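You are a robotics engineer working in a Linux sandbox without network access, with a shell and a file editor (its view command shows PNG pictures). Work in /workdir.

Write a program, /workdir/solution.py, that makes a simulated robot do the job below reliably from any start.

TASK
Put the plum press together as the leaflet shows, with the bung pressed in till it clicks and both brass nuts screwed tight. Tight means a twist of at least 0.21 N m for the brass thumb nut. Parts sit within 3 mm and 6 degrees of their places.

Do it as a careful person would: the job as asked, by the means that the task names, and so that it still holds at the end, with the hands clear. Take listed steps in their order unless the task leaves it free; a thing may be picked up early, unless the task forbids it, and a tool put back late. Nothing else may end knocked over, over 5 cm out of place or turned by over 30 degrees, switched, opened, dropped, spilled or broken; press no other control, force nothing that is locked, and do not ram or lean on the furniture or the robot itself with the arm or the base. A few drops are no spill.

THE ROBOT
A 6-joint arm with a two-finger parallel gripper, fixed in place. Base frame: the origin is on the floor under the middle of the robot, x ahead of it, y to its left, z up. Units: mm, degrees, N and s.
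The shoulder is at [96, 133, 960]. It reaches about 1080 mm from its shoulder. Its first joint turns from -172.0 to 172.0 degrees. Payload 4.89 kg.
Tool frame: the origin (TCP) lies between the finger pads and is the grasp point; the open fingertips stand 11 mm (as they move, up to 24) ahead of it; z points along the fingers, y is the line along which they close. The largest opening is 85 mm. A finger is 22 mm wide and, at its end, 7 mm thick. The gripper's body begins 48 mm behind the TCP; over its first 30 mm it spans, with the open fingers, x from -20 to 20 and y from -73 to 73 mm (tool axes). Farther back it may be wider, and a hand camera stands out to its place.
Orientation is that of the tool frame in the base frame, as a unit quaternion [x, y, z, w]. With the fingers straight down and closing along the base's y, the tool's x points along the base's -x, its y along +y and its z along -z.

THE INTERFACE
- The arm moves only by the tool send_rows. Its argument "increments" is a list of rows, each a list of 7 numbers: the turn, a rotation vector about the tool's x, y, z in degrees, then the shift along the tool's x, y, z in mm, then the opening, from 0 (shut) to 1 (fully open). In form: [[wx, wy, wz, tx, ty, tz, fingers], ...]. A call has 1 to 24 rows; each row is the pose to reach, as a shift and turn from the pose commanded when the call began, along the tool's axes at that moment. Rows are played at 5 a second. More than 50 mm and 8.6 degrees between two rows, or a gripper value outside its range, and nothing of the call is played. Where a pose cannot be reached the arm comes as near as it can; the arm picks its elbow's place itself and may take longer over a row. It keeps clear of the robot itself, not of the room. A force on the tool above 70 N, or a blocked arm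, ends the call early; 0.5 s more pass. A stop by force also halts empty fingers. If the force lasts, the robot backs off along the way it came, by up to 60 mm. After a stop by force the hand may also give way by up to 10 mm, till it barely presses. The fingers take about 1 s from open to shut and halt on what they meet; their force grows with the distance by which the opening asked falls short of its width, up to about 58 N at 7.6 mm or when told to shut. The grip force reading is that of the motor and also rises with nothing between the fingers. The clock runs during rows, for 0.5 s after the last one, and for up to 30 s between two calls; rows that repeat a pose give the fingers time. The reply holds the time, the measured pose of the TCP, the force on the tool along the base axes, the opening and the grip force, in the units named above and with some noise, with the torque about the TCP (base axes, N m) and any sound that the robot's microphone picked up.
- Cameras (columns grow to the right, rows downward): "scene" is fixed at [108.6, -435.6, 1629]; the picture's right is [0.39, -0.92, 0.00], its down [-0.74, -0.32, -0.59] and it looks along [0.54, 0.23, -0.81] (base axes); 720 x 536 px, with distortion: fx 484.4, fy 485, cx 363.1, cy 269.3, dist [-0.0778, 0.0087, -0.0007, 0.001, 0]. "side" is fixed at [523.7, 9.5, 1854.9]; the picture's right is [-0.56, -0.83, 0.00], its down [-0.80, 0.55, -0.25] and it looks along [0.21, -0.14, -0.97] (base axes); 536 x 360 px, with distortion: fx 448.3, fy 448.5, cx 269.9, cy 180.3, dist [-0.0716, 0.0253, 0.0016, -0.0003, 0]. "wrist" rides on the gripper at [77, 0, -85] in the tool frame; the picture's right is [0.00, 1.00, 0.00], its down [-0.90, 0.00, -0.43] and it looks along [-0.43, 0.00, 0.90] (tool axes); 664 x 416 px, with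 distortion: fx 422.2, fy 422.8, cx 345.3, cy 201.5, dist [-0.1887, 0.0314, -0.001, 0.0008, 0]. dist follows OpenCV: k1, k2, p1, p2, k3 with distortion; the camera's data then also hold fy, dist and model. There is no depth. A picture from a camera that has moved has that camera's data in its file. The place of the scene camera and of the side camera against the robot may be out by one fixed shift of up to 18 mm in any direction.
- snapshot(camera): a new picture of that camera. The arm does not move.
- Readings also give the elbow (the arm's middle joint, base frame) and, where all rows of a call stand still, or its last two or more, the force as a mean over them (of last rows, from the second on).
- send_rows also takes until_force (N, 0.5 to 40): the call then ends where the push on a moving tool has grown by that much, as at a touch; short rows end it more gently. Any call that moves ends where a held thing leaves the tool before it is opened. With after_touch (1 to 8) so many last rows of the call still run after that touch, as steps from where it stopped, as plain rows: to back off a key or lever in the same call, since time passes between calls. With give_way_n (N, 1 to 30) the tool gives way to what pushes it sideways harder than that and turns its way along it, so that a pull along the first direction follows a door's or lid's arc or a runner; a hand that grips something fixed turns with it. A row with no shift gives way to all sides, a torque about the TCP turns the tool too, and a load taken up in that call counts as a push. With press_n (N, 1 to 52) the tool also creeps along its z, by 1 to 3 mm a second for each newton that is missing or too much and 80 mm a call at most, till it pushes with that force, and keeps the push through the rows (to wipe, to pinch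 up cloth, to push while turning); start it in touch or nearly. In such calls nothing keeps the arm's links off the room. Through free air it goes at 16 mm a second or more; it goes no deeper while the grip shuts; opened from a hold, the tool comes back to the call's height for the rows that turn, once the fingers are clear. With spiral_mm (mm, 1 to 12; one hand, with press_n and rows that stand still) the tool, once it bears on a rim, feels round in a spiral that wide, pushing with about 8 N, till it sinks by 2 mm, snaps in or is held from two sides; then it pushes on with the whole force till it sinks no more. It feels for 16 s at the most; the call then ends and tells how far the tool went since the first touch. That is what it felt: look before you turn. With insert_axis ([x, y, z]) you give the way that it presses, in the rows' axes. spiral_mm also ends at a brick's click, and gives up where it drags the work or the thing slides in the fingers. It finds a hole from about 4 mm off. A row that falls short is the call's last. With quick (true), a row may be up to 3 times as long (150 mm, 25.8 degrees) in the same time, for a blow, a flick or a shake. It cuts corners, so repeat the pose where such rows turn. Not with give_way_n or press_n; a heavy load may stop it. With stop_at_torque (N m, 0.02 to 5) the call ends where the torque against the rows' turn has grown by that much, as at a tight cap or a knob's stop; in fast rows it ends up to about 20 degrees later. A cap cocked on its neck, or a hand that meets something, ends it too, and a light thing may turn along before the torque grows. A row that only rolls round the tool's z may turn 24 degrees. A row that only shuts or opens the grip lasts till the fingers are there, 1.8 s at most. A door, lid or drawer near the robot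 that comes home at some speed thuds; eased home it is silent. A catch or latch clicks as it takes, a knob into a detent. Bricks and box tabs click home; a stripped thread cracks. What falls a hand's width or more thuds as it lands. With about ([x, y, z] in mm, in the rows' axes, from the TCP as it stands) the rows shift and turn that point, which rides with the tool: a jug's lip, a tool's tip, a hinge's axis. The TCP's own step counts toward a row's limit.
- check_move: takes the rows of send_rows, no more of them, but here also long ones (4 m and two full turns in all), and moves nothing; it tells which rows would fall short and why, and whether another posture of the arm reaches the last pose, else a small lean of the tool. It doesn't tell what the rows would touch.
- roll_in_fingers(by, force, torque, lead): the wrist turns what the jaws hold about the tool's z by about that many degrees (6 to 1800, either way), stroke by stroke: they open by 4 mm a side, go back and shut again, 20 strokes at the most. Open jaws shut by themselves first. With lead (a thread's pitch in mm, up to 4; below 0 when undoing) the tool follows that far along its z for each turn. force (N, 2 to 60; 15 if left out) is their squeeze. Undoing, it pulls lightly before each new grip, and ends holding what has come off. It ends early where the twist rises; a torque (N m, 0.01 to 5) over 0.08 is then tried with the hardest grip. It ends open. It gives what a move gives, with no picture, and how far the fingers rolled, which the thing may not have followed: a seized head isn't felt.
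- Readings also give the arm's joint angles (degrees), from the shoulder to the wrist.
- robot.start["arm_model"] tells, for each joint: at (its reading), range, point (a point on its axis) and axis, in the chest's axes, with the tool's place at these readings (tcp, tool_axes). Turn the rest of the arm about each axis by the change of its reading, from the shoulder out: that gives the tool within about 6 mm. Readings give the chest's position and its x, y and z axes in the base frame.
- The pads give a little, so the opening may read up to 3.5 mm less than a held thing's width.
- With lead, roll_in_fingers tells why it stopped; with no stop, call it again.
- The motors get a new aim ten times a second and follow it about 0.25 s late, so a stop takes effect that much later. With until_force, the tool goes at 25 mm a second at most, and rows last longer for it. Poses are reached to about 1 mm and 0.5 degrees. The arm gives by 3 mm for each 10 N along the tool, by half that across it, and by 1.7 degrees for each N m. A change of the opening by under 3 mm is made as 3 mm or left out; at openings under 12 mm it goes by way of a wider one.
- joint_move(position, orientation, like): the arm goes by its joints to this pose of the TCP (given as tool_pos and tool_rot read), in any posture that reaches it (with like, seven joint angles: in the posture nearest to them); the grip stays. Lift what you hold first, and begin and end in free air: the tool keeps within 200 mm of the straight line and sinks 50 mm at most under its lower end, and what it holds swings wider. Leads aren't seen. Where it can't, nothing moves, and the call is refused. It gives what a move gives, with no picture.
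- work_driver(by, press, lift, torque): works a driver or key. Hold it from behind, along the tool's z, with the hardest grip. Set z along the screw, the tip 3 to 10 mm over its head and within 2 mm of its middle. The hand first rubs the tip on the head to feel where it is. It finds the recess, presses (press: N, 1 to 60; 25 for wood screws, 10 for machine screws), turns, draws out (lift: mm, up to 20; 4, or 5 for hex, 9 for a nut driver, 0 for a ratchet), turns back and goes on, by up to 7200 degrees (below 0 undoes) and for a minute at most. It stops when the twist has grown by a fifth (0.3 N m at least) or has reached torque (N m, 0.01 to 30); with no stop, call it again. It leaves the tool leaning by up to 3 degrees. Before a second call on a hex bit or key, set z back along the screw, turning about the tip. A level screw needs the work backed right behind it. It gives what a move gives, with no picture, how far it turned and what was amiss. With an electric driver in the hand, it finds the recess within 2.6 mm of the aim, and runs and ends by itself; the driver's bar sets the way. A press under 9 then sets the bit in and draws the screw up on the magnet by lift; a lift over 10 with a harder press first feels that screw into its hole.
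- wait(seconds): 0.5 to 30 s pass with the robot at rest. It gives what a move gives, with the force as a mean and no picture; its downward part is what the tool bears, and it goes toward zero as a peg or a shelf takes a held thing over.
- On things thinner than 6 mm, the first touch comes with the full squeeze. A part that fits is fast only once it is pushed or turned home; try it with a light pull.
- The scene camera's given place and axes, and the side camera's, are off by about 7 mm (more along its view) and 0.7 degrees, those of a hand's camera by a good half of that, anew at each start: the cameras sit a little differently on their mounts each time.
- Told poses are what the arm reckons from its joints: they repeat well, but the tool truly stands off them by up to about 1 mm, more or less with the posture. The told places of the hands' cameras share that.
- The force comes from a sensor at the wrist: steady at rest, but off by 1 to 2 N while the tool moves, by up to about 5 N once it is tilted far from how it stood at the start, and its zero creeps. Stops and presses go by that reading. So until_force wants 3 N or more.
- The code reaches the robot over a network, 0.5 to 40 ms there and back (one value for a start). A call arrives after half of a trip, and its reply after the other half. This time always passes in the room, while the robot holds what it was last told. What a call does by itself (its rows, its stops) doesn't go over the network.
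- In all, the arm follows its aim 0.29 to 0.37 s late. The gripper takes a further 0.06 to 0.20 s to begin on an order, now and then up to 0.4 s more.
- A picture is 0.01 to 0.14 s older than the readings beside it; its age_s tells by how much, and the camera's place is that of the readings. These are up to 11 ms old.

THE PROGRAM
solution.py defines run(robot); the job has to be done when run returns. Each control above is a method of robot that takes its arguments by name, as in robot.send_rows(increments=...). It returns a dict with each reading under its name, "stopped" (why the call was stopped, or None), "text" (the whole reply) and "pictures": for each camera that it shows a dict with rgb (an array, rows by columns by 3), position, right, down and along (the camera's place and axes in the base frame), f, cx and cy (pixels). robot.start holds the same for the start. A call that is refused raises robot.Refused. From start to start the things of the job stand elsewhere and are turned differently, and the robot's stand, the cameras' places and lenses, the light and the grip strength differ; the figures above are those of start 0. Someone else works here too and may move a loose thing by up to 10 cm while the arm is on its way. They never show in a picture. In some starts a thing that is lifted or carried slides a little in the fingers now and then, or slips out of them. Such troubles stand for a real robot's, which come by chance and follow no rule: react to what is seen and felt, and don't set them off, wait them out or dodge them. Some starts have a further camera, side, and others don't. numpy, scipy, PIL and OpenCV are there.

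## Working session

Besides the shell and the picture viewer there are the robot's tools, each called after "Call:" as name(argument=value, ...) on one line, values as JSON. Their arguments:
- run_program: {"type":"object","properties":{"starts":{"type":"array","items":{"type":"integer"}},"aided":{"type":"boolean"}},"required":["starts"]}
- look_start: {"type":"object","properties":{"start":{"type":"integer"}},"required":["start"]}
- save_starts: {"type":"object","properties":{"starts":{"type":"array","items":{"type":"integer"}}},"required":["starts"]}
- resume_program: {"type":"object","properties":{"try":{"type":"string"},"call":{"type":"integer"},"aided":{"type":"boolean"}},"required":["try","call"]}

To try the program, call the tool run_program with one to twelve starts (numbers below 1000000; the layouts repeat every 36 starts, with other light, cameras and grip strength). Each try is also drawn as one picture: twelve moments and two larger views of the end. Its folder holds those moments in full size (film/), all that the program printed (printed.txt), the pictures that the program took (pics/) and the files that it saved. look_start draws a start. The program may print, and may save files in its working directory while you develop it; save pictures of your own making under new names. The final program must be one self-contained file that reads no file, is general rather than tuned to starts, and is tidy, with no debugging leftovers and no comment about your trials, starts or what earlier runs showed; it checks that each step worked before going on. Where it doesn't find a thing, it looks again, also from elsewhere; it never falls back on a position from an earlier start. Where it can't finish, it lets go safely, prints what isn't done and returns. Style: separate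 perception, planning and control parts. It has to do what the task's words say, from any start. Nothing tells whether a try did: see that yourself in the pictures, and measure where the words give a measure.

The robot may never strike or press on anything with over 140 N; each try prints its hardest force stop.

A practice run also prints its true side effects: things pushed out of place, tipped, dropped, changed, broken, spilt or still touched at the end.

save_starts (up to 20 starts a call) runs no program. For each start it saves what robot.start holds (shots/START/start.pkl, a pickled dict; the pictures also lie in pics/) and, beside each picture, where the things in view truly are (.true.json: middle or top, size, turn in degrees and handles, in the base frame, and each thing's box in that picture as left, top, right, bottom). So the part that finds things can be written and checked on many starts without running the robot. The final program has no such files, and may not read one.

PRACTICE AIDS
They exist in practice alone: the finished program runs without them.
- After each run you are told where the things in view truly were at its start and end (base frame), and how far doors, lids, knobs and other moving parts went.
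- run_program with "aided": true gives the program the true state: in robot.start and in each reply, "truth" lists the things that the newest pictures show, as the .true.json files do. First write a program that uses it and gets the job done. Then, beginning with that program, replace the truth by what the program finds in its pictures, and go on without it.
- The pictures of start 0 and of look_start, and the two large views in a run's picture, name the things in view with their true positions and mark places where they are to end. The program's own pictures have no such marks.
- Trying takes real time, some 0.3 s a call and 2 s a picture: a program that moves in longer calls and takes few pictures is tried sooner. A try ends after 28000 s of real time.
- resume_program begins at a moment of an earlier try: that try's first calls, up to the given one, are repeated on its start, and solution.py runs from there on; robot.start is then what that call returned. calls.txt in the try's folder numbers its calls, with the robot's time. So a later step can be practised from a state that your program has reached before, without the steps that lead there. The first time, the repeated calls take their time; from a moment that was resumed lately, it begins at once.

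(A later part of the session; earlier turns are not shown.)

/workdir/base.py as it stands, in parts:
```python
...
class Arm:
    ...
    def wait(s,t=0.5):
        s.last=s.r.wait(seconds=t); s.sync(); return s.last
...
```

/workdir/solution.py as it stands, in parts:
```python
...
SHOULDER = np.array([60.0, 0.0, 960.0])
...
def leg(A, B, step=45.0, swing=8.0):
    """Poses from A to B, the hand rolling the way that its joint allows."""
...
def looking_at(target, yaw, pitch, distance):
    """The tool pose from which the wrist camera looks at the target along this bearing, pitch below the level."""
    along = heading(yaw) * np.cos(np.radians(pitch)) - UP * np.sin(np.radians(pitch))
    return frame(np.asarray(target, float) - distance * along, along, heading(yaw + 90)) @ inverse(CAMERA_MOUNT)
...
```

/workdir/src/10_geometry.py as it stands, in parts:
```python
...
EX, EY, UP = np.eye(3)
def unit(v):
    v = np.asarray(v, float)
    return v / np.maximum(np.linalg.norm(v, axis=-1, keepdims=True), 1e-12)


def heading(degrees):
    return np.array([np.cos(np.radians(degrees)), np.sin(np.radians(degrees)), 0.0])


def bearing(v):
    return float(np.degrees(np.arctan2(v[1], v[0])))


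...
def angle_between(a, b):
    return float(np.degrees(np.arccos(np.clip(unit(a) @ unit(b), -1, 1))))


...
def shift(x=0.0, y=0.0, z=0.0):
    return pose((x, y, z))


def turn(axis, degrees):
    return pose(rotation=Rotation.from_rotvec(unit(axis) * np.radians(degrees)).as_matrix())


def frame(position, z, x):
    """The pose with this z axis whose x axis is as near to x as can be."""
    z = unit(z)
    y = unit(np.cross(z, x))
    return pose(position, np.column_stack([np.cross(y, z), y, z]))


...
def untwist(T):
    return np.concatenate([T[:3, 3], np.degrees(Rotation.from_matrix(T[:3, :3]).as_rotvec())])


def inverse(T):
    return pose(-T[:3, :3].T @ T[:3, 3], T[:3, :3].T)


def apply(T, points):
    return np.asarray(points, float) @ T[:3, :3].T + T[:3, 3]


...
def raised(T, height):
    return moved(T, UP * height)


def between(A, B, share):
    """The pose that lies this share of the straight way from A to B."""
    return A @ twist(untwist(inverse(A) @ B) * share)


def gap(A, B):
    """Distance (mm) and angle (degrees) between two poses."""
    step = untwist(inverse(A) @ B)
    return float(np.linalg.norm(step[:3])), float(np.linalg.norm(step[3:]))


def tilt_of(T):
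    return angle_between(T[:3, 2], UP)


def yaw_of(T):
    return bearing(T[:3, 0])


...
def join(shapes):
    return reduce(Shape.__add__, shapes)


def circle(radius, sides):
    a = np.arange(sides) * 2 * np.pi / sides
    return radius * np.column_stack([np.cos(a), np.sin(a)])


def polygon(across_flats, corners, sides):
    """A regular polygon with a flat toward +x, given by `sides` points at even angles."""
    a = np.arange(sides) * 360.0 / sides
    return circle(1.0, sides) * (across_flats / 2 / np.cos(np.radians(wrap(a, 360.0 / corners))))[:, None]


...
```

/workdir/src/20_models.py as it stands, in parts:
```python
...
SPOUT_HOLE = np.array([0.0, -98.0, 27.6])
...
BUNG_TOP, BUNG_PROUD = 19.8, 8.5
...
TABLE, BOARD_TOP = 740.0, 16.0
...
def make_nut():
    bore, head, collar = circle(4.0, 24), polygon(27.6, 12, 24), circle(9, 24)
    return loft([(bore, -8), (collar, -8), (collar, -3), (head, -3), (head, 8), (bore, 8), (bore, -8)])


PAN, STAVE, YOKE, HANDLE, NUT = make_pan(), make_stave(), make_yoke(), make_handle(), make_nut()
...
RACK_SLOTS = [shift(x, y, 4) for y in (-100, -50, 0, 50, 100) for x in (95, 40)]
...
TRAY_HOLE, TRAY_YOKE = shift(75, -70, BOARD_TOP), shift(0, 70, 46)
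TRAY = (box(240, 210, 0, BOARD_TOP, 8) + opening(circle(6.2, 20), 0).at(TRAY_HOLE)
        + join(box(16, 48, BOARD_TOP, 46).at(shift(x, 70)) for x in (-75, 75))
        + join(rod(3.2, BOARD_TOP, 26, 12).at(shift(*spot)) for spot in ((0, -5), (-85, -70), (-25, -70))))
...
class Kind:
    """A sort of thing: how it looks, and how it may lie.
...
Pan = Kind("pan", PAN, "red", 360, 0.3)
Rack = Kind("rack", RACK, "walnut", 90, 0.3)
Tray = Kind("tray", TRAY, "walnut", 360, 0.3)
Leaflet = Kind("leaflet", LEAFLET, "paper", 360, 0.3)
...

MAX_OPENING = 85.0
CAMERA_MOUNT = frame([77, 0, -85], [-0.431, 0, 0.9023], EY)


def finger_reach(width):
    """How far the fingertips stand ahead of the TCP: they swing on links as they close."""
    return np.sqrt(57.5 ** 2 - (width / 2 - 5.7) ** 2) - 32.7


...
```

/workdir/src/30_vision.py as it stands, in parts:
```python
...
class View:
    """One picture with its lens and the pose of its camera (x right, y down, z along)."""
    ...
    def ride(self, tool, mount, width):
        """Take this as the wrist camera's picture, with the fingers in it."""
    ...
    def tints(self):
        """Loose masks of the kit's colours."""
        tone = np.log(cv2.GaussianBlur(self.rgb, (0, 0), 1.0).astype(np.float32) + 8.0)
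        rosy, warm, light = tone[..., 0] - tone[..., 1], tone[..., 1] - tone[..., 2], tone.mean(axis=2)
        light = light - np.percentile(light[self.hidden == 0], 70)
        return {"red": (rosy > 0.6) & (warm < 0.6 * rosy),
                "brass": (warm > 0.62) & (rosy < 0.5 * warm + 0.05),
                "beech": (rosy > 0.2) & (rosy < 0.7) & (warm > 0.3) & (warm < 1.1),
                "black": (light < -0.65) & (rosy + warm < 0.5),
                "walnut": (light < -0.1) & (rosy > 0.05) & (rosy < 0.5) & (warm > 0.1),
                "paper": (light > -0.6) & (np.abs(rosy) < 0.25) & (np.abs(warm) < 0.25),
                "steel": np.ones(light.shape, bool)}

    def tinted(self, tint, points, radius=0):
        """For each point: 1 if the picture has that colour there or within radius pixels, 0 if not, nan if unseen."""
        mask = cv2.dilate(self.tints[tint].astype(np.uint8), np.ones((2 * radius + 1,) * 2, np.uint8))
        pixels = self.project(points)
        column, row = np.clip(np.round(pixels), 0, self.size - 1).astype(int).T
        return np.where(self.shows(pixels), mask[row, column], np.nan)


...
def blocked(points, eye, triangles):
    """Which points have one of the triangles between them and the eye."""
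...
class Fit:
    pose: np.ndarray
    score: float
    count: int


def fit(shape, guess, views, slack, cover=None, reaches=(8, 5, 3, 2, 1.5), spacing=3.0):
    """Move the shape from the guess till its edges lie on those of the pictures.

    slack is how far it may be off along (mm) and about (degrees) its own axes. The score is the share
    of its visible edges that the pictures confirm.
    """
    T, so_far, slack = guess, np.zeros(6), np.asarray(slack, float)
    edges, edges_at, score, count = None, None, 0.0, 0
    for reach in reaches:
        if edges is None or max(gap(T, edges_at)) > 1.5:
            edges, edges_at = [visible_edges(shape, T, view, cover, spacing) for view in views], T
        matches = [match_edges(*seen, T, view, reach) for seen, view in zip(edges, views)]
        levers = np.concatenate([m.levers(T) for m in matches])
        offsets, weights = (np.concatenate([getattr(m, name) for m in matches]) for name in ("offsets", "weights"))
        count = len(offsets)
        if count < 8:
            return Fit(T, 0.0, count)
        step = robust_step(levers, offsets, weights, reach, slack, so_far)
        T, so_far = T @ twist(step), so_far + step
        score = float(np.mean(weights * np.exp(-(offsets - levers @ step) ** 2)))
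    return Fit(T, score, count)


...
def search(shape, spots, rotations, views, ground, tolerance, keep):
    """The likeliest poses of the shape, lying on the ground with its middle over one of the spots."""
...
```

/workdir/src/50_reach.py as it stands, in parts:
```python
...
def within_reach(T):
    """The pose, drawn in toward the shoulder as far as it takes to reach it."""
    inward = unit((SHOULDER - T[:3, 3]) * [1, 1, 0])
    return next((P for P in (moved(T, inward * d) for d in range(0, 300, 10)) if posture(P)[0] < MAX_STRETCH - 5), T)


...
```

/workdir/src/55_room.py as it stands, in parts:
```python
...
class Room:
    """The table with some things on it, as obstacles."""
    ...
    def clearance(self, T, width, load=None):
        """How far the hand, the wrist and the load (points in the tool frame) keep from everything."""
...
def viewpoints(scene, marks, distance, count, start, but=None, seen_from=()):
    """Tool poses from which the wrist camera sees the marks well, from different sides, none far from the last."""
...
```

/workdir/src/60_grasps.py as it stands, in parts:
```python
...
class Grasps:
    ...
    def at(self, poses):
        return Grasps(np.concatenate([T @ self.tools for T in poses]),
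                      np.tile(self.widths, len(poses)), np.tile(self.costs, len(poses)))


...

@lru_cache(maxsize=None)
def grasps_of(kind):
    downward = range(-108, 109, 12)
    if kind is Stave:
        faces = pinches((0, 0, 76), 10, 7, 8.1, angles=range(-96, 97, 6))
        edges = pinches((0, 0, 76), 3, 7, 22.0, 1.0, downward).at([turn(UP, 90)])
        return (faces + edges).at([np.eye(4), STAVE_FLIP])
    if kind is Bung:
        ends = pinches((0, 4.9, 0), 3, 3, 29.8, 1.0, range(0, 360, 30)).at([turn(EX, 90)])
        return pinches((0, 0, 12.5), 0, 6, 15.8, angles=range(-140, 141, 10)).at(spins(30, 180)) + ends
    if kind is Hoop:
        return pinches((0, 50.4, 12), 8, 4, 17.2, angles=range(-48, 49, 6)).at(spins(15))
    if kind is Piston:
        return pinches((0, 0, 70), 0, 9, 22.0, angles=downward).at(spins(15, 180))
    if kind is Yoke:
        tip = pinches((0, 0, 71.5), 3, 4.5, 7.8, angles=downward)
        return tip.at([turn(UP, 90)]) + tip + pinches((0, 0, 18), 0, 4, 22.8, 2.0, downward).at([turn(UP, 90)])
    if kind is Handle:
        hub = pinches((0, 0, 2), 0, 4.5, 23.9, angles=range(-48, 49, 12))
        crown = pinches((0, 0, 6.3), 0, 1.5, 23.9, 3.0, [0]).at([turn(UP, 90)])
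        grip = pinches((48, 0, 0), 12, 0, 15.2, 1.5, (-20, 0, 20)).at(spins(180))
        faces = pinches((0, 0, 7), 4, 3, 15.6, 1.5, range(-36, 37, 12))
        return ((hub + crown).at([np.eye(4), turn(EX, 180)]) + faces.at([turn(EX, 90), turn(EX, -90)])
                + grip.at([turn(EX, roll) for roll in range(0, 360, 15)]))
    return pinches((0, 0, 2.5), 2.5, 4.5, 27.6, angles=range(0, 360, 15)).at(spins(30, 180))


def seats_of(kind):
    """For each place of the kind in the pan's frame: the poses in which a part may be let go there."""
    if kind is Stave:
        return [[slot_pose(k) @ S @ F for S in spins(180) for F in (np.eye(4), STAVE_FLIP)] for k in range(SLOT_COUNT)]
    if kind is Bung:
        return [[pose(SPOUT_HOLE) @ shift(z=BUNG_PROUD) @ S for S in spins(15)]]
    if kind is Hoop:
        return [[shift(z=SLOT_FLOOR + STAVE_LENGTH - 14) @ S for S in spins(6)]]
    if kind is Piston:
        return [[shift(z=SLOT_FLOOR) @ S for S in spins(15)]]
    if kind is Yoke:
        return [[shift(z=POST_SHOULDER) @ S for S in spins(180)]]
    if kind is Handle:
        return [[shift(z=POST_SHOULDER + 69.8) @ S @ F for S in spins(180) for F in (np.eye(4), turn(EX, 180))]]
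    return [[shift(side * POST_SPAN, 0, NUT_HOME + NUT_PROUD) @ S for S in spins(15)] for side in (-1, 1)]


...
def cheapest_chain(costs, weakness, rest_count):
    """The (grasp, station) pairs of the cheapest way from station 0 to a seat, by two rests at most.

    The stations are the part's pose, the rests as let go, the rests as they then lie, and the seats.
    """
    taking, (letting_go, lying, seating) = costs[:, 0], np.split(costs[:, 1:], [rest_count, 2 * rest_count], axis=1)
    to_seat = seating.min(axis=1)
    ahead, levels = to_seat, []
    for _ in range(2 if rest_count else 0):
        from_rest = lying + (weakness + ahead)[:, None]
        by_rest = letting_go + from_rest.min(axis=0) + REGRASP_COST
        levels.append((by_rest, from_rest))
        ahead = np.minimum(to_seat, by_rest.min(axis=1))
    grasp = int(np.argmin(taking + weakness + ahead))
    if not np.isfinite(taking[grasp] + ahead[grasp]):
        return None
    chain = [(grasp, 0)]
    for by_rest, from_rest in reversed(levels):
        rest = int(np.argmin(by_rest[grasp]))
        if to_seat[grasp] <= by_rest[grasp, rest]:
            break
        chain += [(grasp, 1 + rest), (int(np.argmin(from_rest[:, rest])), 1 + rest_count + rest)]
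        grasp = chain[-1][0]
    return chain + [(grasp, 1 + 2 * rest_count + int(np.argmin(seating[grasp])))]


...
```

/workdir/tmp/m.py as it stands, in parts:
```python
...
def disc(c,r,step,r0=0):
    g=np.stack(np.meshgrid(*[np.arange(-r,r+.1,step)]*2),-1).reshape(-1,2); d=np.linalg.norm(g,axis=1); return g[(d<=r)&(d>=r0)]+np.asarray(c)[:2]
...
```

View /workdir/tmp/a.png

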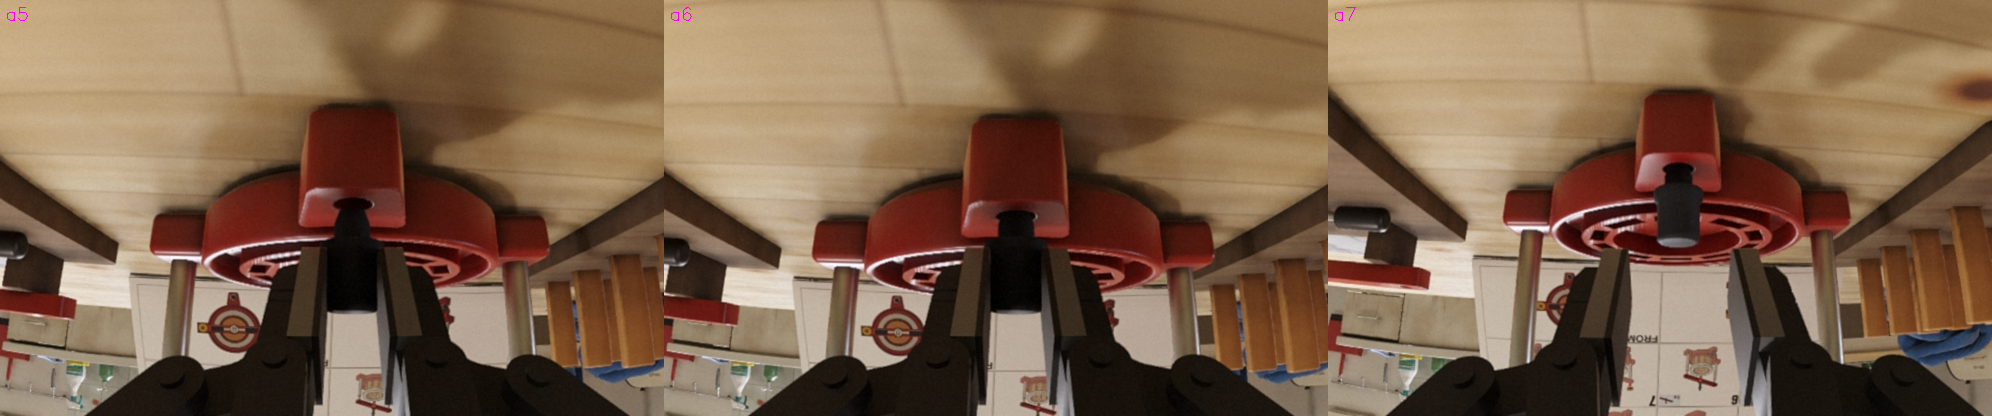

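```bash
cd /workdir; cut -c1-250 runs/012_start0/printed.txt | tail -22; cut -c1-200 runs/013_start0/printed.txt | head -12
```

```text
slow t 236.6 p [650.0, -263.7, 921.5] aimd [-0.15  0.12 -0.04] F [0.3, 0.1, -0.5] Q [-0.02, 0.04, 0.02] w 28.8 58.1 ['stops so far: 1, the hardest at 71 N']
(570.5143701206025, -102.03813065648337)
slow t 238.0 p [649.9, -263.7, 921.4] aimd [-0.05  0.12 -0.02] F [0.0, -0.3, 0.0] Q [0.03, -0.01, 0.04] w 28.8 57.8 ['stops so far: 1, the hardest at 71 N']
(570.7997388170196, -78.00908799832848)
slow t 239.5 p [649.8, -263.7, 921.3] aimd [ 0.05  0.12 -0.  ] F [0.4, -0.1, -0.2] Q [0.03, 0.04, 0.02] w 28.8 57.5 ['stops so far: 1, the hardest at 71 N']
(570.1407860337397, -53.728002794246414)
slow t 241.0 p [649.8, -263.6, 921.2] aimd [0.05 0.02 0.01] F [0.5, -0.2, -0.6] Q [0.04, 0.06, 0.03] w 28.8 58.2 ['stops so far: 1, the hardest at 71 N']
(569.8712111157321, -29.817777611178986)
slow t 242.5 p [649.8, -263.6, 921.2] aimd [ 0.05  0.02 -0.07] F [0.0, -0.2, 0.0] Q [0.03, -0.02, 0.01] w 28.8 57.8 ['stops so far: 1, the hardest at 71 N']
(569.6592347993763, -6.006241154963234)
slow t 244.0 p [649.9, -263.5, 921.1] aimd [-0.05 -0.08 -0.05] F [0.1, -0.2, 0.2] Q [0.03, 0.0, 0.02] w 28.8 58.0 ['stops so far: 1, the hardest at 71 N']
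(569.4485925565958, 18.130759171873564)
slow t 245.5 p [649.9, -263.5, 921.0] aimd [-0.05 -0.08 -0.04] F [-0.7, -0.3, 0.1] Q [0.16, -0.24, 0.03] w 28.8 57.8 ['stops so far: 1, the hardest at 71 N']
(568.6748527785581, 42.10706414580941)
slow t 247.0 p [649.8, -263.4, 920.8] aimd [ 0.05 -0.18  0.08] F [0.1, 0.1, -0.2] Q [0.01, -0.03, 0.03] w 28.8 57.8 ['stops so far: 1, the hardest at 71 N']
(568.2812261484524, 66.16390013515753)
slow t 248.7 p [649.8, -263.4, 920.7] aimd [ 0.05 -0.18  0.1 ] F [0.5, -0.3, 0.3] Q [0.03, 0.07, 0.03] w 28.8 57.9 ['stops so far: 1, the hardest at 71 N']
(568.362301721343, 90.25673788953951)
slow t 250.1 p [649.9, -263.4, 920.6] aimd [-0.05 -0.18  0.11] F [0.2, -0.2, -0.2] Q [-0.1, 0.05, 0.07] w 28.8 58.3 ['stops so far: 1, the hardest at 71 N']
(568.5653143344424, 114.00449474027472)
slow t 251.4 p [649.9, -263.5, 920.6] aimd [0. 0. 0.] F [0.2, -0.1, -0.2] Q [0.0, -0.01, -0.11] w 28.3 58.1 ['stops so far: 1, the hardest at 71 N', 'stopped in row 4: the torque grew by the amount asked; the commanded pose is now the measured one']
(569.428484239182, 125.37989034224327)
step roll 126.7 Qz 0.37 w 28.3 z 920.7 []
step roll 128.5 Qz 0.49 w 28.3 z 920.7 []
step roll 130.3 Qz 0.58 w 28.3 z 920.6 []
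back roll 129.3 Qz -0.08 w 28.3 z 920.6 []
roll t 272.1 p [650.3, -263.3, 920.9] aimd [-0.2 -0.1 -0.2] F [0.4, -0.3, -0.2] Q [0.03, 0.04, 0.0] w 42.0 0.0 ['mean force: [0.28, -0.06, -0.19]', 'stops so far: 1, the hardest at 71 N', 'fingers rol
roll roll -53.1 Qz 0.0 w 42.0 z 920.9 ['fingers rolled: 0.0', 'strokes: 2', 'stopped: the twist at the wrist rose to the torque asked for']
handle [ 0.14 -0.04  0.    0.   -0.   -0.13] 0.5056373416714809
(np.float64(2.7751081288839146), np.float64(18.775108128881357))
grip t 283.0 p [528.2, -375.6, 782.0] aimd [0.02 0.05 0.34] F [0.4, -0.2, 0.3] Q [0.0, 0.05, 0.01] w 23.5 57.9 ['mean force: [0.26, -0.04, 0.28]', 'stops so far: 1, the hardest at 71 N']
lift t 284.9 p [527.6, -375.2, 812.2] aimd [ 0.48 -0.22  0.2 ] F [0.1, -0.4, -0.9] Q [0.07, 0.01, -0.05] w 23.5 57.5 ['mean force: [0.25, -0.19, -1.08]', 'stops so far: 1, the hardest at 71 N']
inhand [ 1.08  0.18  1.12  2.84 -1.13  0.15] 0.38966455480380574
yoke [ 0.32  0.62  0.   -0.    0.   -0.21] 0.3392031543624771
```

```bash
cd /workdir; ls runs/014_start1/pics | head -8; head -12 runs/014_start1/calls.txt; python - <<'E'
p='src/20_models.py'; s=open(p).read()
s=s.replace("circle(4.0, 24), polygon(27.6, 12, 24), circle(9, 24)","circle(4.0, 24), circle(14.05, 24), circle(9, 24)")
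s=s.replace('Tray = Kind("tray", TRAY, "walnut", 360','Tray = Kind("tray", TRAY, "walnut", 180')
s=s.replace('''
MAX_OPENING = 85.0
''','''
BOARD_LOADS = {Rack: [(Stave, T) for T in RACK_SLOTS], Tray: [(Yoke, TRAY_YOKE)]}
LOOSE_PARTS = {Rack: [Hoop, Piston], Tray: [Handle, Nut, Nut, Bung]}

MAX_OPENING = 85.0
''')
open(p,'w').write(s)

p='src/30_vision.py'; s=open(p).read()
s=s.replace('''    score: float
    count: int
''','''    score: float
    count: int

    @property
    def merit(self):
        return self.score * self.count / (self.count + 60)
''')
s=s.replace("        score = float(np.mean(weights * np.exp(-(offsets - levers @ step) ** 2)))\n    return Fit(T, score, count)\n",'''        score = float(np.mean(weights * np.exp(-(1.5 * (offsets - levers @ step) / reach) ** 2)))
    return Fit(T, score, count)


def refit(shape, T, views, about, slack, cover=None, reaches=(9, 6, 4, 2.5)):
    """A fit whose slack is given along and about the axes of another frame."""
    local = inverse(about) @ T
    found = fit(shape.at(local), about, views, slack, cover, reaches)
    return Fit(found.pose @ local, found.score, found.count)
''')
s=s.replace('''        light = light - np.percentile(light[self.hidden == 0], 70)
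''','''        light = light - np.percentile(light[self.hidden == 0], 70)
        around = cv2.medianBlur(np.ascontiguousarray(self.rgb[..., 0]), 101)
        glare = (self.rgb[..., 1] > 245) & (around < 235)
''')
s=s.replace('''"brass": (warm > 0.62) & (rosy < 0.5 * warm + 0.05),''','''"brass": (warm > 0.62) & (rosy < 0.5 * warm + 0.05) | glare,''')
s=s.replace('''(light < -0.65) & (rosy + warm < 0.5),''','''(tone[..., 0] < np.log(around + 8.0) - 0.3) & (rosy + warm < 0.55),''')
s=s.replace('''@lru_cache(maxsize=None)
def sparse_outline''','''def colour_match(shape, tint, T, views, cover):
    """How well the patch of a colour agrees with the shape's silhouette, from 0 to 1."""
    middle, triangles = apply(T, shape.middle), apply(T, shape.triangles)
    grid = disc((0, 0), 1.4 * shape.radius, shape.radius / 7)
    both, either = 0.0, 20.0
    for view in views:
        points = apply(frame(middle, middle - view.eye, view.camera[:3, 0]), np.column_stack([grid, np.zeros(len(grid))]))
        coloured = view.tinted(tint, points)
        seen = np.isfinite(coloured) & ~blocked(points, view.eye, cover.triangles if cover else ())
        inside = blocked(2 * points[seen] - view.eye, view.eye, triangles)
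        both += np.sum(inside & (coloured[seen] > 0))
        either += np.sum(inside | (coloured[seen] > 0))
    return both / either


@lru_cache(maxsize=None)
def sparse_outline''')
open(p,'w').write(s)

p='src/10_geometry.py'; s=open(p).read()
s=s.replace('''def circle(radius, sides):''','''def disc(centre, radius, step):
    """The points of a square grid within a circle."""
    line = np.arange(-(radius // step), radius // step + 1) * step
    grid = np.stack(np.meshgrid(line, line), -1).reshape(-1, 2)
    return grid[np.linalg.norm(grid, axis=1) <= radius] + np.asarray(centre)[:2]


def circle(radius, sides):''')
open(p,'w').write(s)

p='src/60_grasps.py'; s=open(p).read()
s=s.replace("2.5, 4.5, 27.6,","2.5, 4.5, 28.3,")
s=s.replace("    to_seat = seating.min(axis=1)\n","    to_seat = seating.min(axis=1) + 1.5 * weakness\n")
s=s.replace("pose(SPOUT_HOLE) @ shift(z=BUNG_PROUD) @ S","pose(SPOUT_HOLE) @ shift(z=1) @ S")
open(p,'w').write(s)
E
cat > src/40_scene.py <<'E'
# ======================================================================
# Perception: the things on the table
# ======================================================================


@dataclass(eq=False)
class Thing:
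    kind: Kind
    pose: np.ndarray
    fitted: bool = False

    @property
    def middle(self):
        return apply(self.pose, self.kind.shape.middle)

    @property
    def marks(self):
        return apply(self.pose, self.kind.shape.feet)


def rotations(kind, lies, step):
    """The kind's rotations at these attitudes, so close that its points move by about step mm between them."""
    found = []
    for pitch, roll in lies:
        R = turn(EY, pitch) @ turn(EX, roll)
        span = kind.period if pitch == roll == 0 else 360
        arm = kind.shape.radius * (1 if kind.period else np.sin(np.radians(pitch)))
        count = max(1, int(np.radians(span) * arm / step))
        found += [(turn(UP, span * k / count) @ R)[:3, :3] for k in range(count)]
    return found


def levelled(kind, T):
    """The same pose of a round thing, with its y axis level."""
    return T if kind.period or not 2 < tilt_of(T) < 178 else frame(T[:3, 3], T[:3, 2], -UP)


class Scene:
    """All that has been found, and the ground that it stands on."""

    def __init__(self):
        self.things = []

    @property
    def pan(self):
        return self.all(Pan)[0]

    def all(self, *kinds):
        return [thing for thing in self.things if thing.kind in kinds]

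    def add(self, kind, T):
        self.things.append(Thing(kind, levelled(kind, T)))
        return self.things[-1]

    def ground(self, xy):
        height = np.full(np.shape(xy)[:-1], TABLE)
        for board in self.all(Rack, Tray):
            local = (xy - board.pose[:2, 3]) @ board.pose[:2, :2]
            height[np.all(np.abs(local) < board.kind.shape.triangles.max(axis=(0, 1))[:2], axis=-1)] = TABLE + BOARD_TOP
        return height

    def cover(self, place, radius, but=None):
        """The shapes round a place that may hide what is there."""
        near = [thing.kind.shape.at(thing.pose) for thing in self.things if thing is not but
                and np.linalg.norm((thing.middle - place)[:2]) < radius + thing.kind.shape.radius + 120]
        return join(near) if near else None

    def is_taken(self, kind, T):
        """Whether something else has been found in that very place."""
        points = apply(T, kind.shape.sketch)
        near = [apply(thing.pose, thing.kind.shape.cloud) for thing in self.things
                if np.linalg.norm(thing.middle - points.mean(axis=0)) < thing.kind.shape.radius + kind.shape.radius]
        near = np.concatenate([np.zeros((1, 3)), *near])
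        near = near[near[:, 2] > self.ground(near[:, :2]) + 2]
        return len(near) > 0 and np.mean(cKDTree(near, balanced_tree=False).query(points)[0] < 3) > 0.45

    def candidates(self, kind, views, spots, step, lies, guesses=(), keep=12):
        """Fits of the kind round the guesses and those of the spots that have its colour, the best first."""
        shape = kind.shape
        marks = np.column_stack([spots, self.ground(spots) + min(shape.middle[2], 20) + 8])
        scale = np.mean([view.focal[0] / np.linalg.norm(view.eye - marks.mean(axis=0)) for view in views])
        shown = np.array([view.tinted(kind.tint, marks, int(scale * min(0.5 * shape.radius, 25))) for view in views])
        spots = spots[np.nansum(shown, axis=0) > 0.45 * np.isfinite(shown).sum(axis=0)]
        tolerance = int(max(3, round(0.62 * step * scale)))
        starts = search(shape, spots, rotations(kind, lies, 1.3 * step), views, self.ground, tolerance, keep)
        slack = (10, 10, 0, 0, 0, 10) if len(lies) == 1 else (5, 5, 5, 15, 15, 15 if kind.period else 0)
        reaches = (2.5 * tolerance, 1.6 * tolerance, tolerance, 3, 2, max(1.5, scale))
        fits = []
        for T in [*guesses, *starts]:
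            cover = self.cover(T[:3, 3], shape.radius)
            fits.append(fit(shape, T, views, slack, cover, reaches, 3 + shape.radius / 80))
            if kind in (Nut, Bung):
                fits[-1].score *= 0.3 + colour_match(shape, kind.tint, fits[-1].pose, views, cover)
        return sorted(fits, key=lambda found: -found.merit)

    def loaded_board(self, kind, views):
        """The best fit of a board, with what it carries, beside the pan."""
        spots = disc(self.pan.middle, 430, 13)
        for thing in self.all(Pan, Rack, Tray):
            spots = spots[np.linalg.norm(spots - thing.pose[:2, 3], axis=1) > (170 if thing.kind is Pan else 220)]
        shape = join([kind.shape] + [part.shape.at(T) for part, T in BOARD_LOADS[kind]])
        return max((fit(shape, found.pose @ turn(UP, yaw), views, (5, 5, 0, 0, 0, 3), reaches=(5, 3, 2, 1.5), spacing=5)
                    for found in self.candidates(kind, views, spots, 13, kind.rests)[:8]
                    for yaw in range(0, 360, kind.period)), key=lambda found: found.merit, default=Fit(None, 0, 0))

    def check(self, thing, views, slack=(2, 2, 0.2, 0.3, 0.3, 3), cover=None):
        """A fit of a known thing that may have slid a little."""
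        covers = [shape for shape in (self.cover(thing.middle, thing.kind.shape.radius, thing), cover) if shape]
        return refit(thing.kind.shape, thing.pose, views, pose(thing.middle), slack, join(covers) if covers else None)


def held_pose(kind, in_tool, width, view, cover):
    """A fit of a part between the fingers, in the tool frame: it may have slid on the pads, or swung between them."""
    pads = view.tool @ shift(z=finger_reach(width) - 8)
    T = inverse(pads) @ view.tool @ in_tool
    fits = []
    for swing, slide in [(0, 0), (0, 4), (0, 9), *((sign * angle, 0) for angle in (4, 9, 15, 23, 33) for sign in (-1, 1))]:
        start = pads @ turn(EY, swing) @ shift(z=slide) @ T
        fits.append(refit(kind.shape, start, [view], pads, (0.8, 0.3, 0.8, 0.8, 1.2, 1.2), cover, (14, 9, 6, 4, 3)))
        fits[-1].score *= 1 if len(fits) == 1 else 0.85
    best = max(fits, key=lambda found: found.merit)
    return Fit(inverse(view.tool) @ best.pose, best.score, best.count)
E
cat > src/70_arm.py <<'E'
# ======================================================================
# Control: the arm, its fingers and its camera
# ======================================================================

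GIVE = np.array([0.19, 0.19, 0.38])


class Setback(Exception):
    """A step did not go as it should; it may be tried again."""


class Arm:
    """Moves the tool to poses in the base frame, and keeps track of the pose last commanded."""

    def __init__(self, robot):
        self.robot, self.reply = robot, robot.start
        self.aim, self.landings = self.pose, 1
        self.opening = min(self.width, MAX_OPENING)
        self.mount = CAMERA_MOUNT

    @property
    def pose(self):
        return pose(self.reply["tool_pos"], Rotation.from_quat(self.reply["tool_rot"]).as_matrix())

    @property
    def width(self):
        return float(self.reply["gripper_width"])

    @property
    def force(self):
        return np.array(self.reply["force"], float)

    @property
    def twist(self):
        """The torque against a clockwise turn, seen from above."""
        return float(self.reply["torque"][2])

    def heard(self, *sounds):
        lines = [line for line in self.reply["text"].lower().splitlines() if line.startswith("heard")]
        return any(sound in line for line in lines for sound in sounds)

    def play(self, poses, **options):
        """One call of rows. Returns whether it ran to its end."""
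        steps = [untwist(inverse(self.aim) @ T) for T in poses]
        rows = [[*map(float, step[3:]), *map(float, step[:3]), self.opening / MAX_OPENING] for step in steps]
        try:
            self.reply = self.robot.send_rows(increments=rows, **options)
        except self.robot.Refused as refusal:
            raise Setback(f"a move was refused: {refusal}") from refusal
        start, self.aim = self.aim, poses[-1]
        if "on the row's line" in self.reply["text"]:
            way = (self.aim - start)[:3, 3]
            self.aim = between(start, self.aim, (self.pose - start)[:3, 3] @ way / max(way @ way, 1e-9))
        elif self.reply["stopped"] or "now the measured one" in self.reply["text"]:
            self.aim, self.landings = self.pose, 1
        elif "press_n" in options:
            self.aim, self.landings = self.pose @ pose(-GIVE * (self.force @ self.pose[:3, :3])), 0
        return not self.reply["stopped"]

    def note_landing(self):
        """In free air the tool lands round the commanded pose, so the landings tell where that is."""
        distance, angle = gap(self.aim, self.pose)
        self.landings = 1 if distance > 2.5 or angle > 1.5 else min(self.landings + 1, 10)
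        self.aim = between(self.aim, self.pose, 1.0 / self.landings)

    def move(self, *waypoints, step=45.0):
        """Through free air, by way of these poses, with a halt at each."""
        for route in (waypoints, waypoints[-1:], waypoints[-1:]):
            poses = [T for A, B in zip((self.aim, *route), route) for T in leg(A, B, step) + [B]][:-1]
            if not all(self.play(poses[first:first + 24]) for first in range(0, len(poses), 24)):
                raise Setback(f"the arm was stopped: {self.reply['stopped']}")
            self.note_landing()
            distance, angle = gap(self.aim, waypoints[-1])
            if distance < 1.2 and angle < 1.0:
                return
        raise Setback("the arm fell short of its goal")

    def feel(self, goal, force, step=4.0):
        """Straight toward the goal till the tool meets this force. Returns whether it met it."""
        return not self.play(leg(self.aim, goal, max(step, gap(self.aim, goal)[0] / 23.9)), until_force=force)

    def press(self, force, rows=5, **options):
        """Push straight down with this force."""
        self.play([self.aim] * rows, press_n=force, insert_axis=[*map(float, -self.aim[2, :3])], **options)

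    def ease(self):
        """Stop pushing, and stay."""
        if gap(self.aim, self.pose)[0] > 1.5:
            self.play(leg(self.aim, self.pose, 4.0))

    def grip(self, opening):
        self.opening = float(np.clip(opening, 0, MAX_OPENING))
        self.play([self.aim])

    def rest(self):
        self.reply = self.robot.wait(seconds=0.5)

    def look(self):
        view = View(self.robot.snapshot(camera="wrist")["pictures"]["wrist"])
        view.ride(pose(self.reply["tool_pos"], (view.told @ inverse(CAMERA_MOUNT))[:3, :3]), self.mount, self.width)
        return view


@dataclass
class Hold:
    """A part between the fingers, and its pose in the tool frame."""
    thing: Thing
    pose: np.ndarray
    width: float


class Pilot:
    """Takes the hand, with what it holds, round the things on the table."""

    def __init__(self, arm, scene):
        self.arm, self.scene, self.hold = arm, scene, None

    def room(self):
        return Room(thing for thing in self.scene.things if not self.hold or thing is not self.hold.thing)

    def travel(self, goal, opening=None):
        """Go to the goal; an empty hand takes this opening where there is room for it."""
        arm, room = self.arm, self.room()
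        load = apply(self.hold.pose, self.hold.thing.kind.shape.sketch) if self.hold else None
        if opening is not None and abs(opening - arm.opening) > 1:
            for rise in range(0, 200, 25):
                over = within_reach(raised(arm.aim, rise))
                if room.clearance(over, max(opening, arm.width)) > 10:
                    break
            if rise:
                arm.move(over)
            arm.grip(opening)
        way = room.route(arm.aim, goal, arm.width, load)
        if way is None:
            raise Setback("there is no clear way")
        arm.move(*way)

    def look_from(self, poses):
        views = []
        for T in poses:
            try:
                self.travel(T, MAX_OPENING)
                views.append(self.arm.look())
            except Setback as setback:
                print(f"A view is left out: {setback}.")
        return views

    def look_round(self, marks, distance, count, but=None, earlier=()):
        seen_from = [view.eye for view in earlier]
        return self.look_from(viewpoints(self.scene, marks, distance, count, self.arm.aim, but, seen_from))
E
cat > src/75_survey.py <<'E'
# ======================================================================
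# Control: looking for things
# ======================================================================


def ring_of_marks(centre, radius):
    return np.column_stack([circle(radius, 12) + centre[:2], np.full(12, TABLE + 20)])


def overview(target):
    """A tool pose high over the table, with the target in view."""
    return within_reach(looking_at([*target[:2], TABLE + 40], bearing(target[:2] - SHOULDER[:2]), 68, 600))


class Surveyor:
    """Finds the things and enters them in the scene."""

    def __init__(self, pilot):
        self.pilot, self.arm, self.scene = pilot, pilot.arm, pilot.scene

    def survey(self):
        views = self.calibrate(self.find_pan())
        for kind in (Rack, Tray):
            self.find_board(kind, views)
        self.find_leaflet(views)
        missing, wide = [], {}
        for board in self.scene.all(Rack, Tray):
            wide[board] = self.pilot.look_round(ring_of_marks(board.middle, 150), 470, 4)
            missing += self.enter_load(board, views + wide[board])
        for board, seen in wide.items():
            missing += [kind for kind in LOOSE_PARTS[board.kind] if not self.seek(kind, seen, board.middle, 270)]
        for kind in missing:
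            self.find_anywhere(kind)

    def find_pan(self):
        """Finds the pan roughly, starting where the fixed cameras suggest. Returns the view that showed it."""
        pictures = self.arm.robot.start["pictures"]
        hints = [found.pose[:3, 3] for name in pictures if name != "wrist" for found in
                 self.scene.candidates(Pan, [View(pictures[name])], disc(SHOULDER, 1000, 14), 14, Pan.rests, keep=4)[:1]]
        for target in hints + [SHOULDER + 650 * heading(yaw) for yaw in (0, -35, 35, -70, 70)]:
            for view in self.pilot.look_from([overview(target)]):
                for found in self.scene.candidates(Pan, [view], disc(target, 350, 6), 6, Pan.rests)[:1]:
                    if found.score > Pan.score:
                        self.scene.add(Pan, found.pose)
                        return view
        raise Setback("the pan is not to be seen")

    def calibrate(self, first):
        """Views the pan from all round, to learn its pose and how the camera sits on the hand."""
        pan, views = self.scene.pan, [first]
        target, ahead = apply(pan.pose, (0, 0, 40)), bearing(pan.middle - SHOULDER)
        for sights in (((-75, 62, 320), (0, 42, 340), (75, 62, 320), (0, 85, 300)), ((-40, 75, 300), (40, 50, 340))):
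            views += self.pilot.look_from([within_reach(looking_at(target, ahead + yaw, pitch, distance))
                                           for yaw, pitch, distance in sights])
            found, mount = calibrate(PAN, pan.pose, views, CAMERA_MOUNT, (14, 12, 10, 8, 6, 4, 3, 2, 1.5, 1.5))
            if found.score > Pan.score and len(views) > 3:
                pan.pose, self.arm.mount = found.pose, mount
                return views
        raise Setback("the pan's pictures do not agree")

    def find_board(self, kind, views):
        for yaw in (90, -90, 0, 180, None):
            found = self.scene.loaded_board(kind, views)
            if found.score > kind.score:
                self.scene.add(kind, found.pose)
                return
            if yaw is not None:
                ahead = bearing(self.scene.pan.middle - SHOULDER)
                views += self.pilot.look_from([overview(self.scene.pan.middle + 250 * heading(ahead + yaw))])
        raise Setback(f"the {kind.name} is not to be seen")

    def find_leaflet(self, views):
        """The leaflet stands beyond the kit, and is in the hand's way there."""
        pan, (rack, tray) = self.scene.pan, self.scene.all(Rack, Tray)
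        beyond = unit(np.cross(UP, rack.middle - tray.middle))
        beyond *= np.sign(beyond @ (pan.middle - SHOULDER))
        for yaw in (0, 35, -35):
            target = pan.pose[:3, 3] + 200 * heading(bearing(beyond) + yaw) + 100 * UP
            views += self.pilot.look_from([within_reach(looking_at(target, bearing(beyond) + yaw / 2, 50, 640))])
            spots = disc(pan.middle + 250 * beyond, 300, 13)
            for found in self.scene.candidates(Leaflet, views, spots[self.scene.ground(spots) == TABLE], 13, Leaflet.rests)[:1]:
                if found.score > Leaflet.score:
                    self.scene.add(Leaflet, raised(found.pose, TABLE - found.pose[2, 3]))
                    return

    def enter_load(self, board, views):
        """Enters what stands in its place on the board. Returns the kinds that do not."""
        load = BOARD_LOADS[board.kind]
        shape = join([board.kind.shape] + [kind.shape.at(T) for kind, T in load])
        board.pose = fit(shape, board.pose, views, (5, 5, 0, 0, 0, 3), reaches=(6, 4, 2, 1.5), spacing=5).pose
        parts = [self.scene.add(kind, board.pose @ T) for kind, T in load]
        for part in parts:
            found = self.scene.check(part, views, (1.5, 1.5, 0.3, 1, 1, 2))
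            part.pose = found.pose
            if found.score < part.kind.score:
                self.scene.things.remove(part)
        return [part.kind for part in parts if part not in self.scene.things]

    def seek(self, kind, views, centre, radius, fallen=False):
        """Searches the views for a part, and has a close look at the likeliest places."""
        step, tried = 5 if kind.shape.radius < 30 else 7, []
        lies = kind.rests + kind.falls * fallen
        for found in self.scene.candidates(kind, views, disc(centre, radius, step), step, lies, keep=24) if views else []:
            place = apply(found.pose, kind.shape.middle)
            if found.score < 0.4 * kind.score or len(tried) == 3:
                break
            if all(np.linalg.norm(place - other) > 25 for other in tried) and not self.scene.is_taken(kind, found.pose):
                tried.append(place)
                if thing := self.confirm(kind, found.pose, fallen):
                    return thing
        return None

    def confirm(self, kind, guess, fallen=False):
        """Enters the part if close views show it near the guess."""
        thing = self.scene.add(kind, guess)
        views = self.pilot.look_round(thing.marks, 170 + 1.6 * kind.shape.radius, 3, thing)
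        self.scene.things.remove(thing)
        lies = kind.rests + kind.falls * fallen
        for found in self.scene.candidates(kind, views, disc(thing.middle, 13, 3.2), 3.2, lies, [guess], 16) if views else []:
            if found.score > kind.score and not self.scene.is_taken(kind, found.pose):
                return self.scene.add(kind, found.pose)
        return None

    def find_anywhere(self, kind, last_seen=None):
        """Looks for a part round its last place, and then round the pan and the boards."""
        areas = [(thing.middle, 280) for thing in self.scene.all(Pan, Rack, Tray)]
        for centre, radius in ([] if last_seen is None else [(last_seen, 170)]) + areas:
            views = []
            for _ in range(2):
                views += self.pilot.look_round(ring_of_marks(centre, radius / 2), 220 + radius, 3, earlier=views)
                if thing := self.seek(kind, views[-3:], centre, radius, fallen=True):
                    return thing
        raise Setback(f"a {kind.name} is not to be seen")

    def find_again(self, thing):
        """Enters a part anew that was set down, or is not where it was thought to be."""
        if thing in self.scene.things:
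            self.scene.things.remove(thing)
        return self.confirm(thing.kind, thing.pose, fallen=True) or self.find_anywhere(thing.kind, thing.middle)
E
cat > dbg.py <<'E'
import pickle, time
np.set_printoptions(precision=1,suppress=True,linewidth=200)
DBG=dict(meta=[],arm=None,scenes=[])
def now(): return '%6.1f'%DBG['arm'].reply['t']
def desc(f): return '(%.2f n%d %s y%.0f t%.0f)'%(f.score,f.count,' '.join('%.1f'%x for x in f.pose[:3,3]),yaw_of(f.pose),tilt_of(f.pose)) if f.pose is not None else 'none'
def wrapm(owner,name,after):
    old=getattr(owner,name) if not isinstance(owner,dict) else owner[name]
    def new(*a,**k):
        t0=time.process_time(); r=old(*a,**k); after(r,time.process_time()-t0,*a,**k); return r
    if isinstance(owner,dict): owner[name]=new
    else: setattr(owner,name,new)
G=globals()
wrapm(Arm,'__init__',lambda r,dt,s,robot:DBG.update(arm=s))
def _look(v,dt,s):
    v.index=len(DBG['meta']); DBG['meta'].append(dict(tool=v.tool,width=s.width,mount=s.mount,t=s.reply['t'],told=v.told))
wrapm(Arm,'look',_look)
def idx(views): return ','.join(str(getattr(v,'index','f')) for v in views)
def _cand(r,dt,s,kind,views,*a,**k):
    out=r[:1]
    for f in r[1:]:
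        if len(out)<3 and all(gap(f.pose,g.pose)[0]>8 or angle_between(f.pose[:3,2],g.pose[:3,2])>15 for g in out): out.append(f)
    print(now(),'cand',kind.name,'v',idx(views),*map(desc,out),'%.1fs'%dt)
wrapm(Scene,'candidates',_cand)
wrapm(Scene,'loaded_board',lambda r,dt,s,kind,views:print(now(),'board',kind.name,desc(r)))
wrapm(Scene,'check',lambda r,dt,s,t,views,*a,**k:print(now(),'check',t.kind.name,'v',idx(views[-3:]),'%.2f n%d'%(r.score,r.count),untwist(pose(-t.middle)@r.pose@inverse(t.pose)@pose(t.middle))))
wrapm(G,'calibrate',lambda r,dt,*a:print(now(),'calib',desc(r[0]),untwist(inverse(CAMERA_MOUNT)@r[1])))
def dump(scene=None):
    pickle.dump(dict(meta=DBG['meta'],things=[(t.kind.name,t.pose,t.fitted) for t in scene.things] if scene else None,scenes=DBG['scenes']),open('meta.pkl','wb'))
E
cat > exp12.py <<'E'
def run(robot):
    scene=Scene(); arm=Arm(robot); pilot=Pilot(arm,scene); sv=Surveyor(pilot)
    try: sv.survey()
    except Setback as e: print('SETBACK',e)
    finally: dump(scene)
    print('CPU',time.process_time())
E
cat > mk.sh <<'E'
#!/bin/bash
cd /workdir; cat src/[0-8]*.py dbg.py "$@" > solution.py; python -m pyflakes solution.py 2>/dev/null | head; python -c "import ast;ast.parse(open('solution.py').read())"
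E
./mk.sh exp12.py
```

```text
000_scene.json
000_scene.png
000_side.json
000_side.png
000_wrist.json
000_wrist.png
002_wrist.json
002_wrist.png
1 4.0 s send_rows
2 4.0 s snapshot
3 7.9 s send_rows
4 8.0 s snapshot
5 11.2 s send_rows
6 11.3 s snapshot
7 14.6 s send_rows
8 14.6 s snapshot
9 17.9 s send_rows
10 17.9 s snapshot
11 20.3 s send_rows
12 20.4 s snapshot
```

Call:
run_program(starts=[28])

```text
start 28: the program ran to its end; ended at 175 s after 67 calls; force stops 0; side effects: none; picture: runs/015_start28/film.png
truly, at the start (base frame, mm): plum press pan middle [738.0, -138.0, 823.0], turned -133.0 degrees; press stave middle [845.0, 88.0, 786.0], turned -137.0 degrees; press stave middle [805.0, 51.0, 786.0], turned -137.0 degrees; press stave middle [879.0, 51.0, 786.0], turned -137.0 degrees; press stave middle [838.0, 14.0, 786.0], turned -137.0 degrees; press stave middle [913.0, 15.0, 786.0], turned -137.0 degrees; press stave middle [872.0, -23.0, 786.0], turned -137.0 degrees; press stave middle [947.0, -22.0, 786.0], turned -137.0 degrees; press stave middle [906.0, -60.0, 786.0], turned -137.0 degrees; press stave middle [981.0, -59.0, 786.0], turned -137.0 degrees; press stave middle [940.0, -96.0, 786.0], turned -137.0 degrees; press hoop middle [1063.0, 97.0, 764.0], turned -12.0 degrees; press piston middle [973.0, 202.0, 797.0], turned -45.0 degrees; press yoke middle [580.0, -396.0, 812.0], turned -135.0 degrees; press handle middle [605.0, -293.0, 764.0], turned -137.0 degrees; brass thumb nut middle [573.0, -231.0, 764.0], turned 90.0 degrees
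truly, at the end (base frame, mm): plum press pan middle [738.0, -138.0, 823.0], turned -133.0 degrees; press stave middle [845.0, 88.0, 786.0], turned -137.0 degrees; press stave middle [805.0, 51.0, 786.0], turned -137.0 degrees; press stave middle [879.0, 51.0, 786.0], turned -137.0 degrees; press stave middle [838.0, 14.0, 786.0], turned -137.0 degrees; press stave middle [913.0, 15.0, 786.0], turned -137.0 degrees; press stave middle [872.0, -23.0, 786.0], turned -137.0 degrees; press stave middle [947.0, -22.0, 786.0], turned -137.0 degrees; press stave middle [906.0, -60.0, 786.0], turned -137.0 degrees; press stave middle [981.0, -59.0, 786.0], turned -137.0 degrees; press stave middle [940.0, -96.0, 786.0], turned -137.0 degrees; press hoop middle [1063.0, 97.0, 764.0], turned -12.0 degrees; press piston middle [973.0, 202.0, 797.0], turned -45.0 degrees; press yoke middle [580.0, -396.0, 812.0], turned -135.0 degrees; press handle middle [605.0, -293.0, 764.0], turned -137.0 degrees; brass thumb nut middle [573.0, -231.0, 764.0], turned 90.0 degrees
 -0.2  0.2 -0.  -0.3  0.3]
  54.7 check stave v 7,8,9 0.57 n310 [ 0.2 -0.1  0.2 -0.   0.  -0.2]
  54.7 check stave v 7,8,9 0.49 n263 [ 0.  -0.1  0.3  0.2 -0.1 -0.4]
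  54.7 check stave v 7,8,9 0.57 n245 [-0.2 -0.1  0.3  0.   0.3  0.1]
  54.7 check stave v 7,8,9 0.52 n201 [-0.2 -0.2  0.2  0.1  0.1 -0.2]
  54.7 check stave v 7,8,9 0.56 n271 [-0.2 -0.2  0.3  0.1  0.1 -0.3]
  54.7 check stave v 7,8,9 0.53 n200 [-0.3 -0.2  0.1  0.   0.3 -0.4]
  54.7 check stave v 7,8,9 0.48 n236 [-0.5 -0.2  0.1  0.1 -0.1 -0.2]
  54.7 check stave v 7,8,9 0.44 n172 [-0.7 -0.1  0.   0.   0.5 -0.2]
  67.8 check yoke v 11,12,13 0.58 n1673 [-0.4  0.1  0.7 -0.2 -0.1  0.1]
  67.8 cand hoop v 6,7,8,9 (0.52 n795 1062.7 97.0 756.7 y72 t0) (0.44 n233 751.2 -150.8 744.6 y72 t20) (0.36 n313 748.9 -146.4 751.2 y73 t11) 5.6s
  84.2 cand hoop v 14,15,16 (0.54 n1170 1062.5 97.1 756.6 y-0 t0) (0.15 n1127 1059.2 99.7 763.8 y-0 t12) (0.12 n1180 1051.0 97.9 769.7 y-47 t14) 1.0s
  84.2 cand piston v 6,7,8,9 (0.43 n356 972.8 201.9 757.1 y72 t0) (0.18 n360 973.6 202.0 764.5 y-98 t16) (0.20 n188 750.0 -149.9 756.8 y68 t25) 7.5s
 100.4 cand piston v 17,18,19 (0.49 n493 972.4 201.7 757.0 y-120 t0) (0.26 n491 971.5 200.2 758.5 y49 t16) (0.25 n505 970.8 202.1 759.1 y-14 t17) 1.3s
 100.4 cand handle v 10,11,12,13 (0.49 n350 605.1 -293.0 765.4 y-137 t2) (0.40 n336 605.1 -293.1 765.3 y43 t106) (0.39 n324 605.1 -293.0 765.3 y-137 t94) 16.2s
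 129.3 cand handle v 20,21,22 (0.51 n492 605.5 -292.7 764.7 y43 t1) (0.40 n452 605.5 -292.7 764.7 y43 t96) (0.40 n457 605.5 -292.7 764.7 y-137 t83) 1.7s
 129.3 cand nut v 10,11,12,13 (0.57 n174 572.0 -231.1 765.6 y-144 t3) (0.51 n189 428.8 -252.3 748.7 y-144 t2) (0.21 n167 577.3 -229.8 768.1 y-56 t91) 2.7s
 141.8 cand nut v 23,24,25 (0.66 n325 572.7 -230.7 764.7 y80 t1) (0.19 n308 573.5 -223.1 766.5 y-92 t63) (0.05 n395 573.7 -217.2 768.4 y-94 t102) 1.5s
 141.8 cand nut v 10,11,12,13 (0.51 n189 428.8 -252.3 748.7 y-144 t2) (0.41 n170 572.1 -231.0 765.4 y-144 t3) (0.14 n129 577.6 -230.3 767.0 y-4 t92) 2.5s
 154.5 cand nut v 26,27,28 (0.74 n326 428.1 -252.5 748.4 y0 t0) (0.13 n372 425.1 -258.5 757.9 y-115 t104) (0.08 n285 440.0 -252.3 754.6 y-180 t59) 1.5s
 154.5 cand bung v 10,11,12,13 (0.32 n81 572.2 -468.1 749.0 y-144 t80) (0.11 n148 582.7 -312.9 765.7 y52 t94) (0.09 n158 602.2 -291.5 774.8 y-180 t175) 7.2s
 174.5 cand bung v 29,30,31 (0.46 n294 572.1 -468.2 749.9 y50 t95) (0.28 n301 572.4 -468.0 749.8 y-144 t78) (0.16 n277 560.8 -474.5 748.4 y-24 t37) 1.5s
CPU 76.854100159
```

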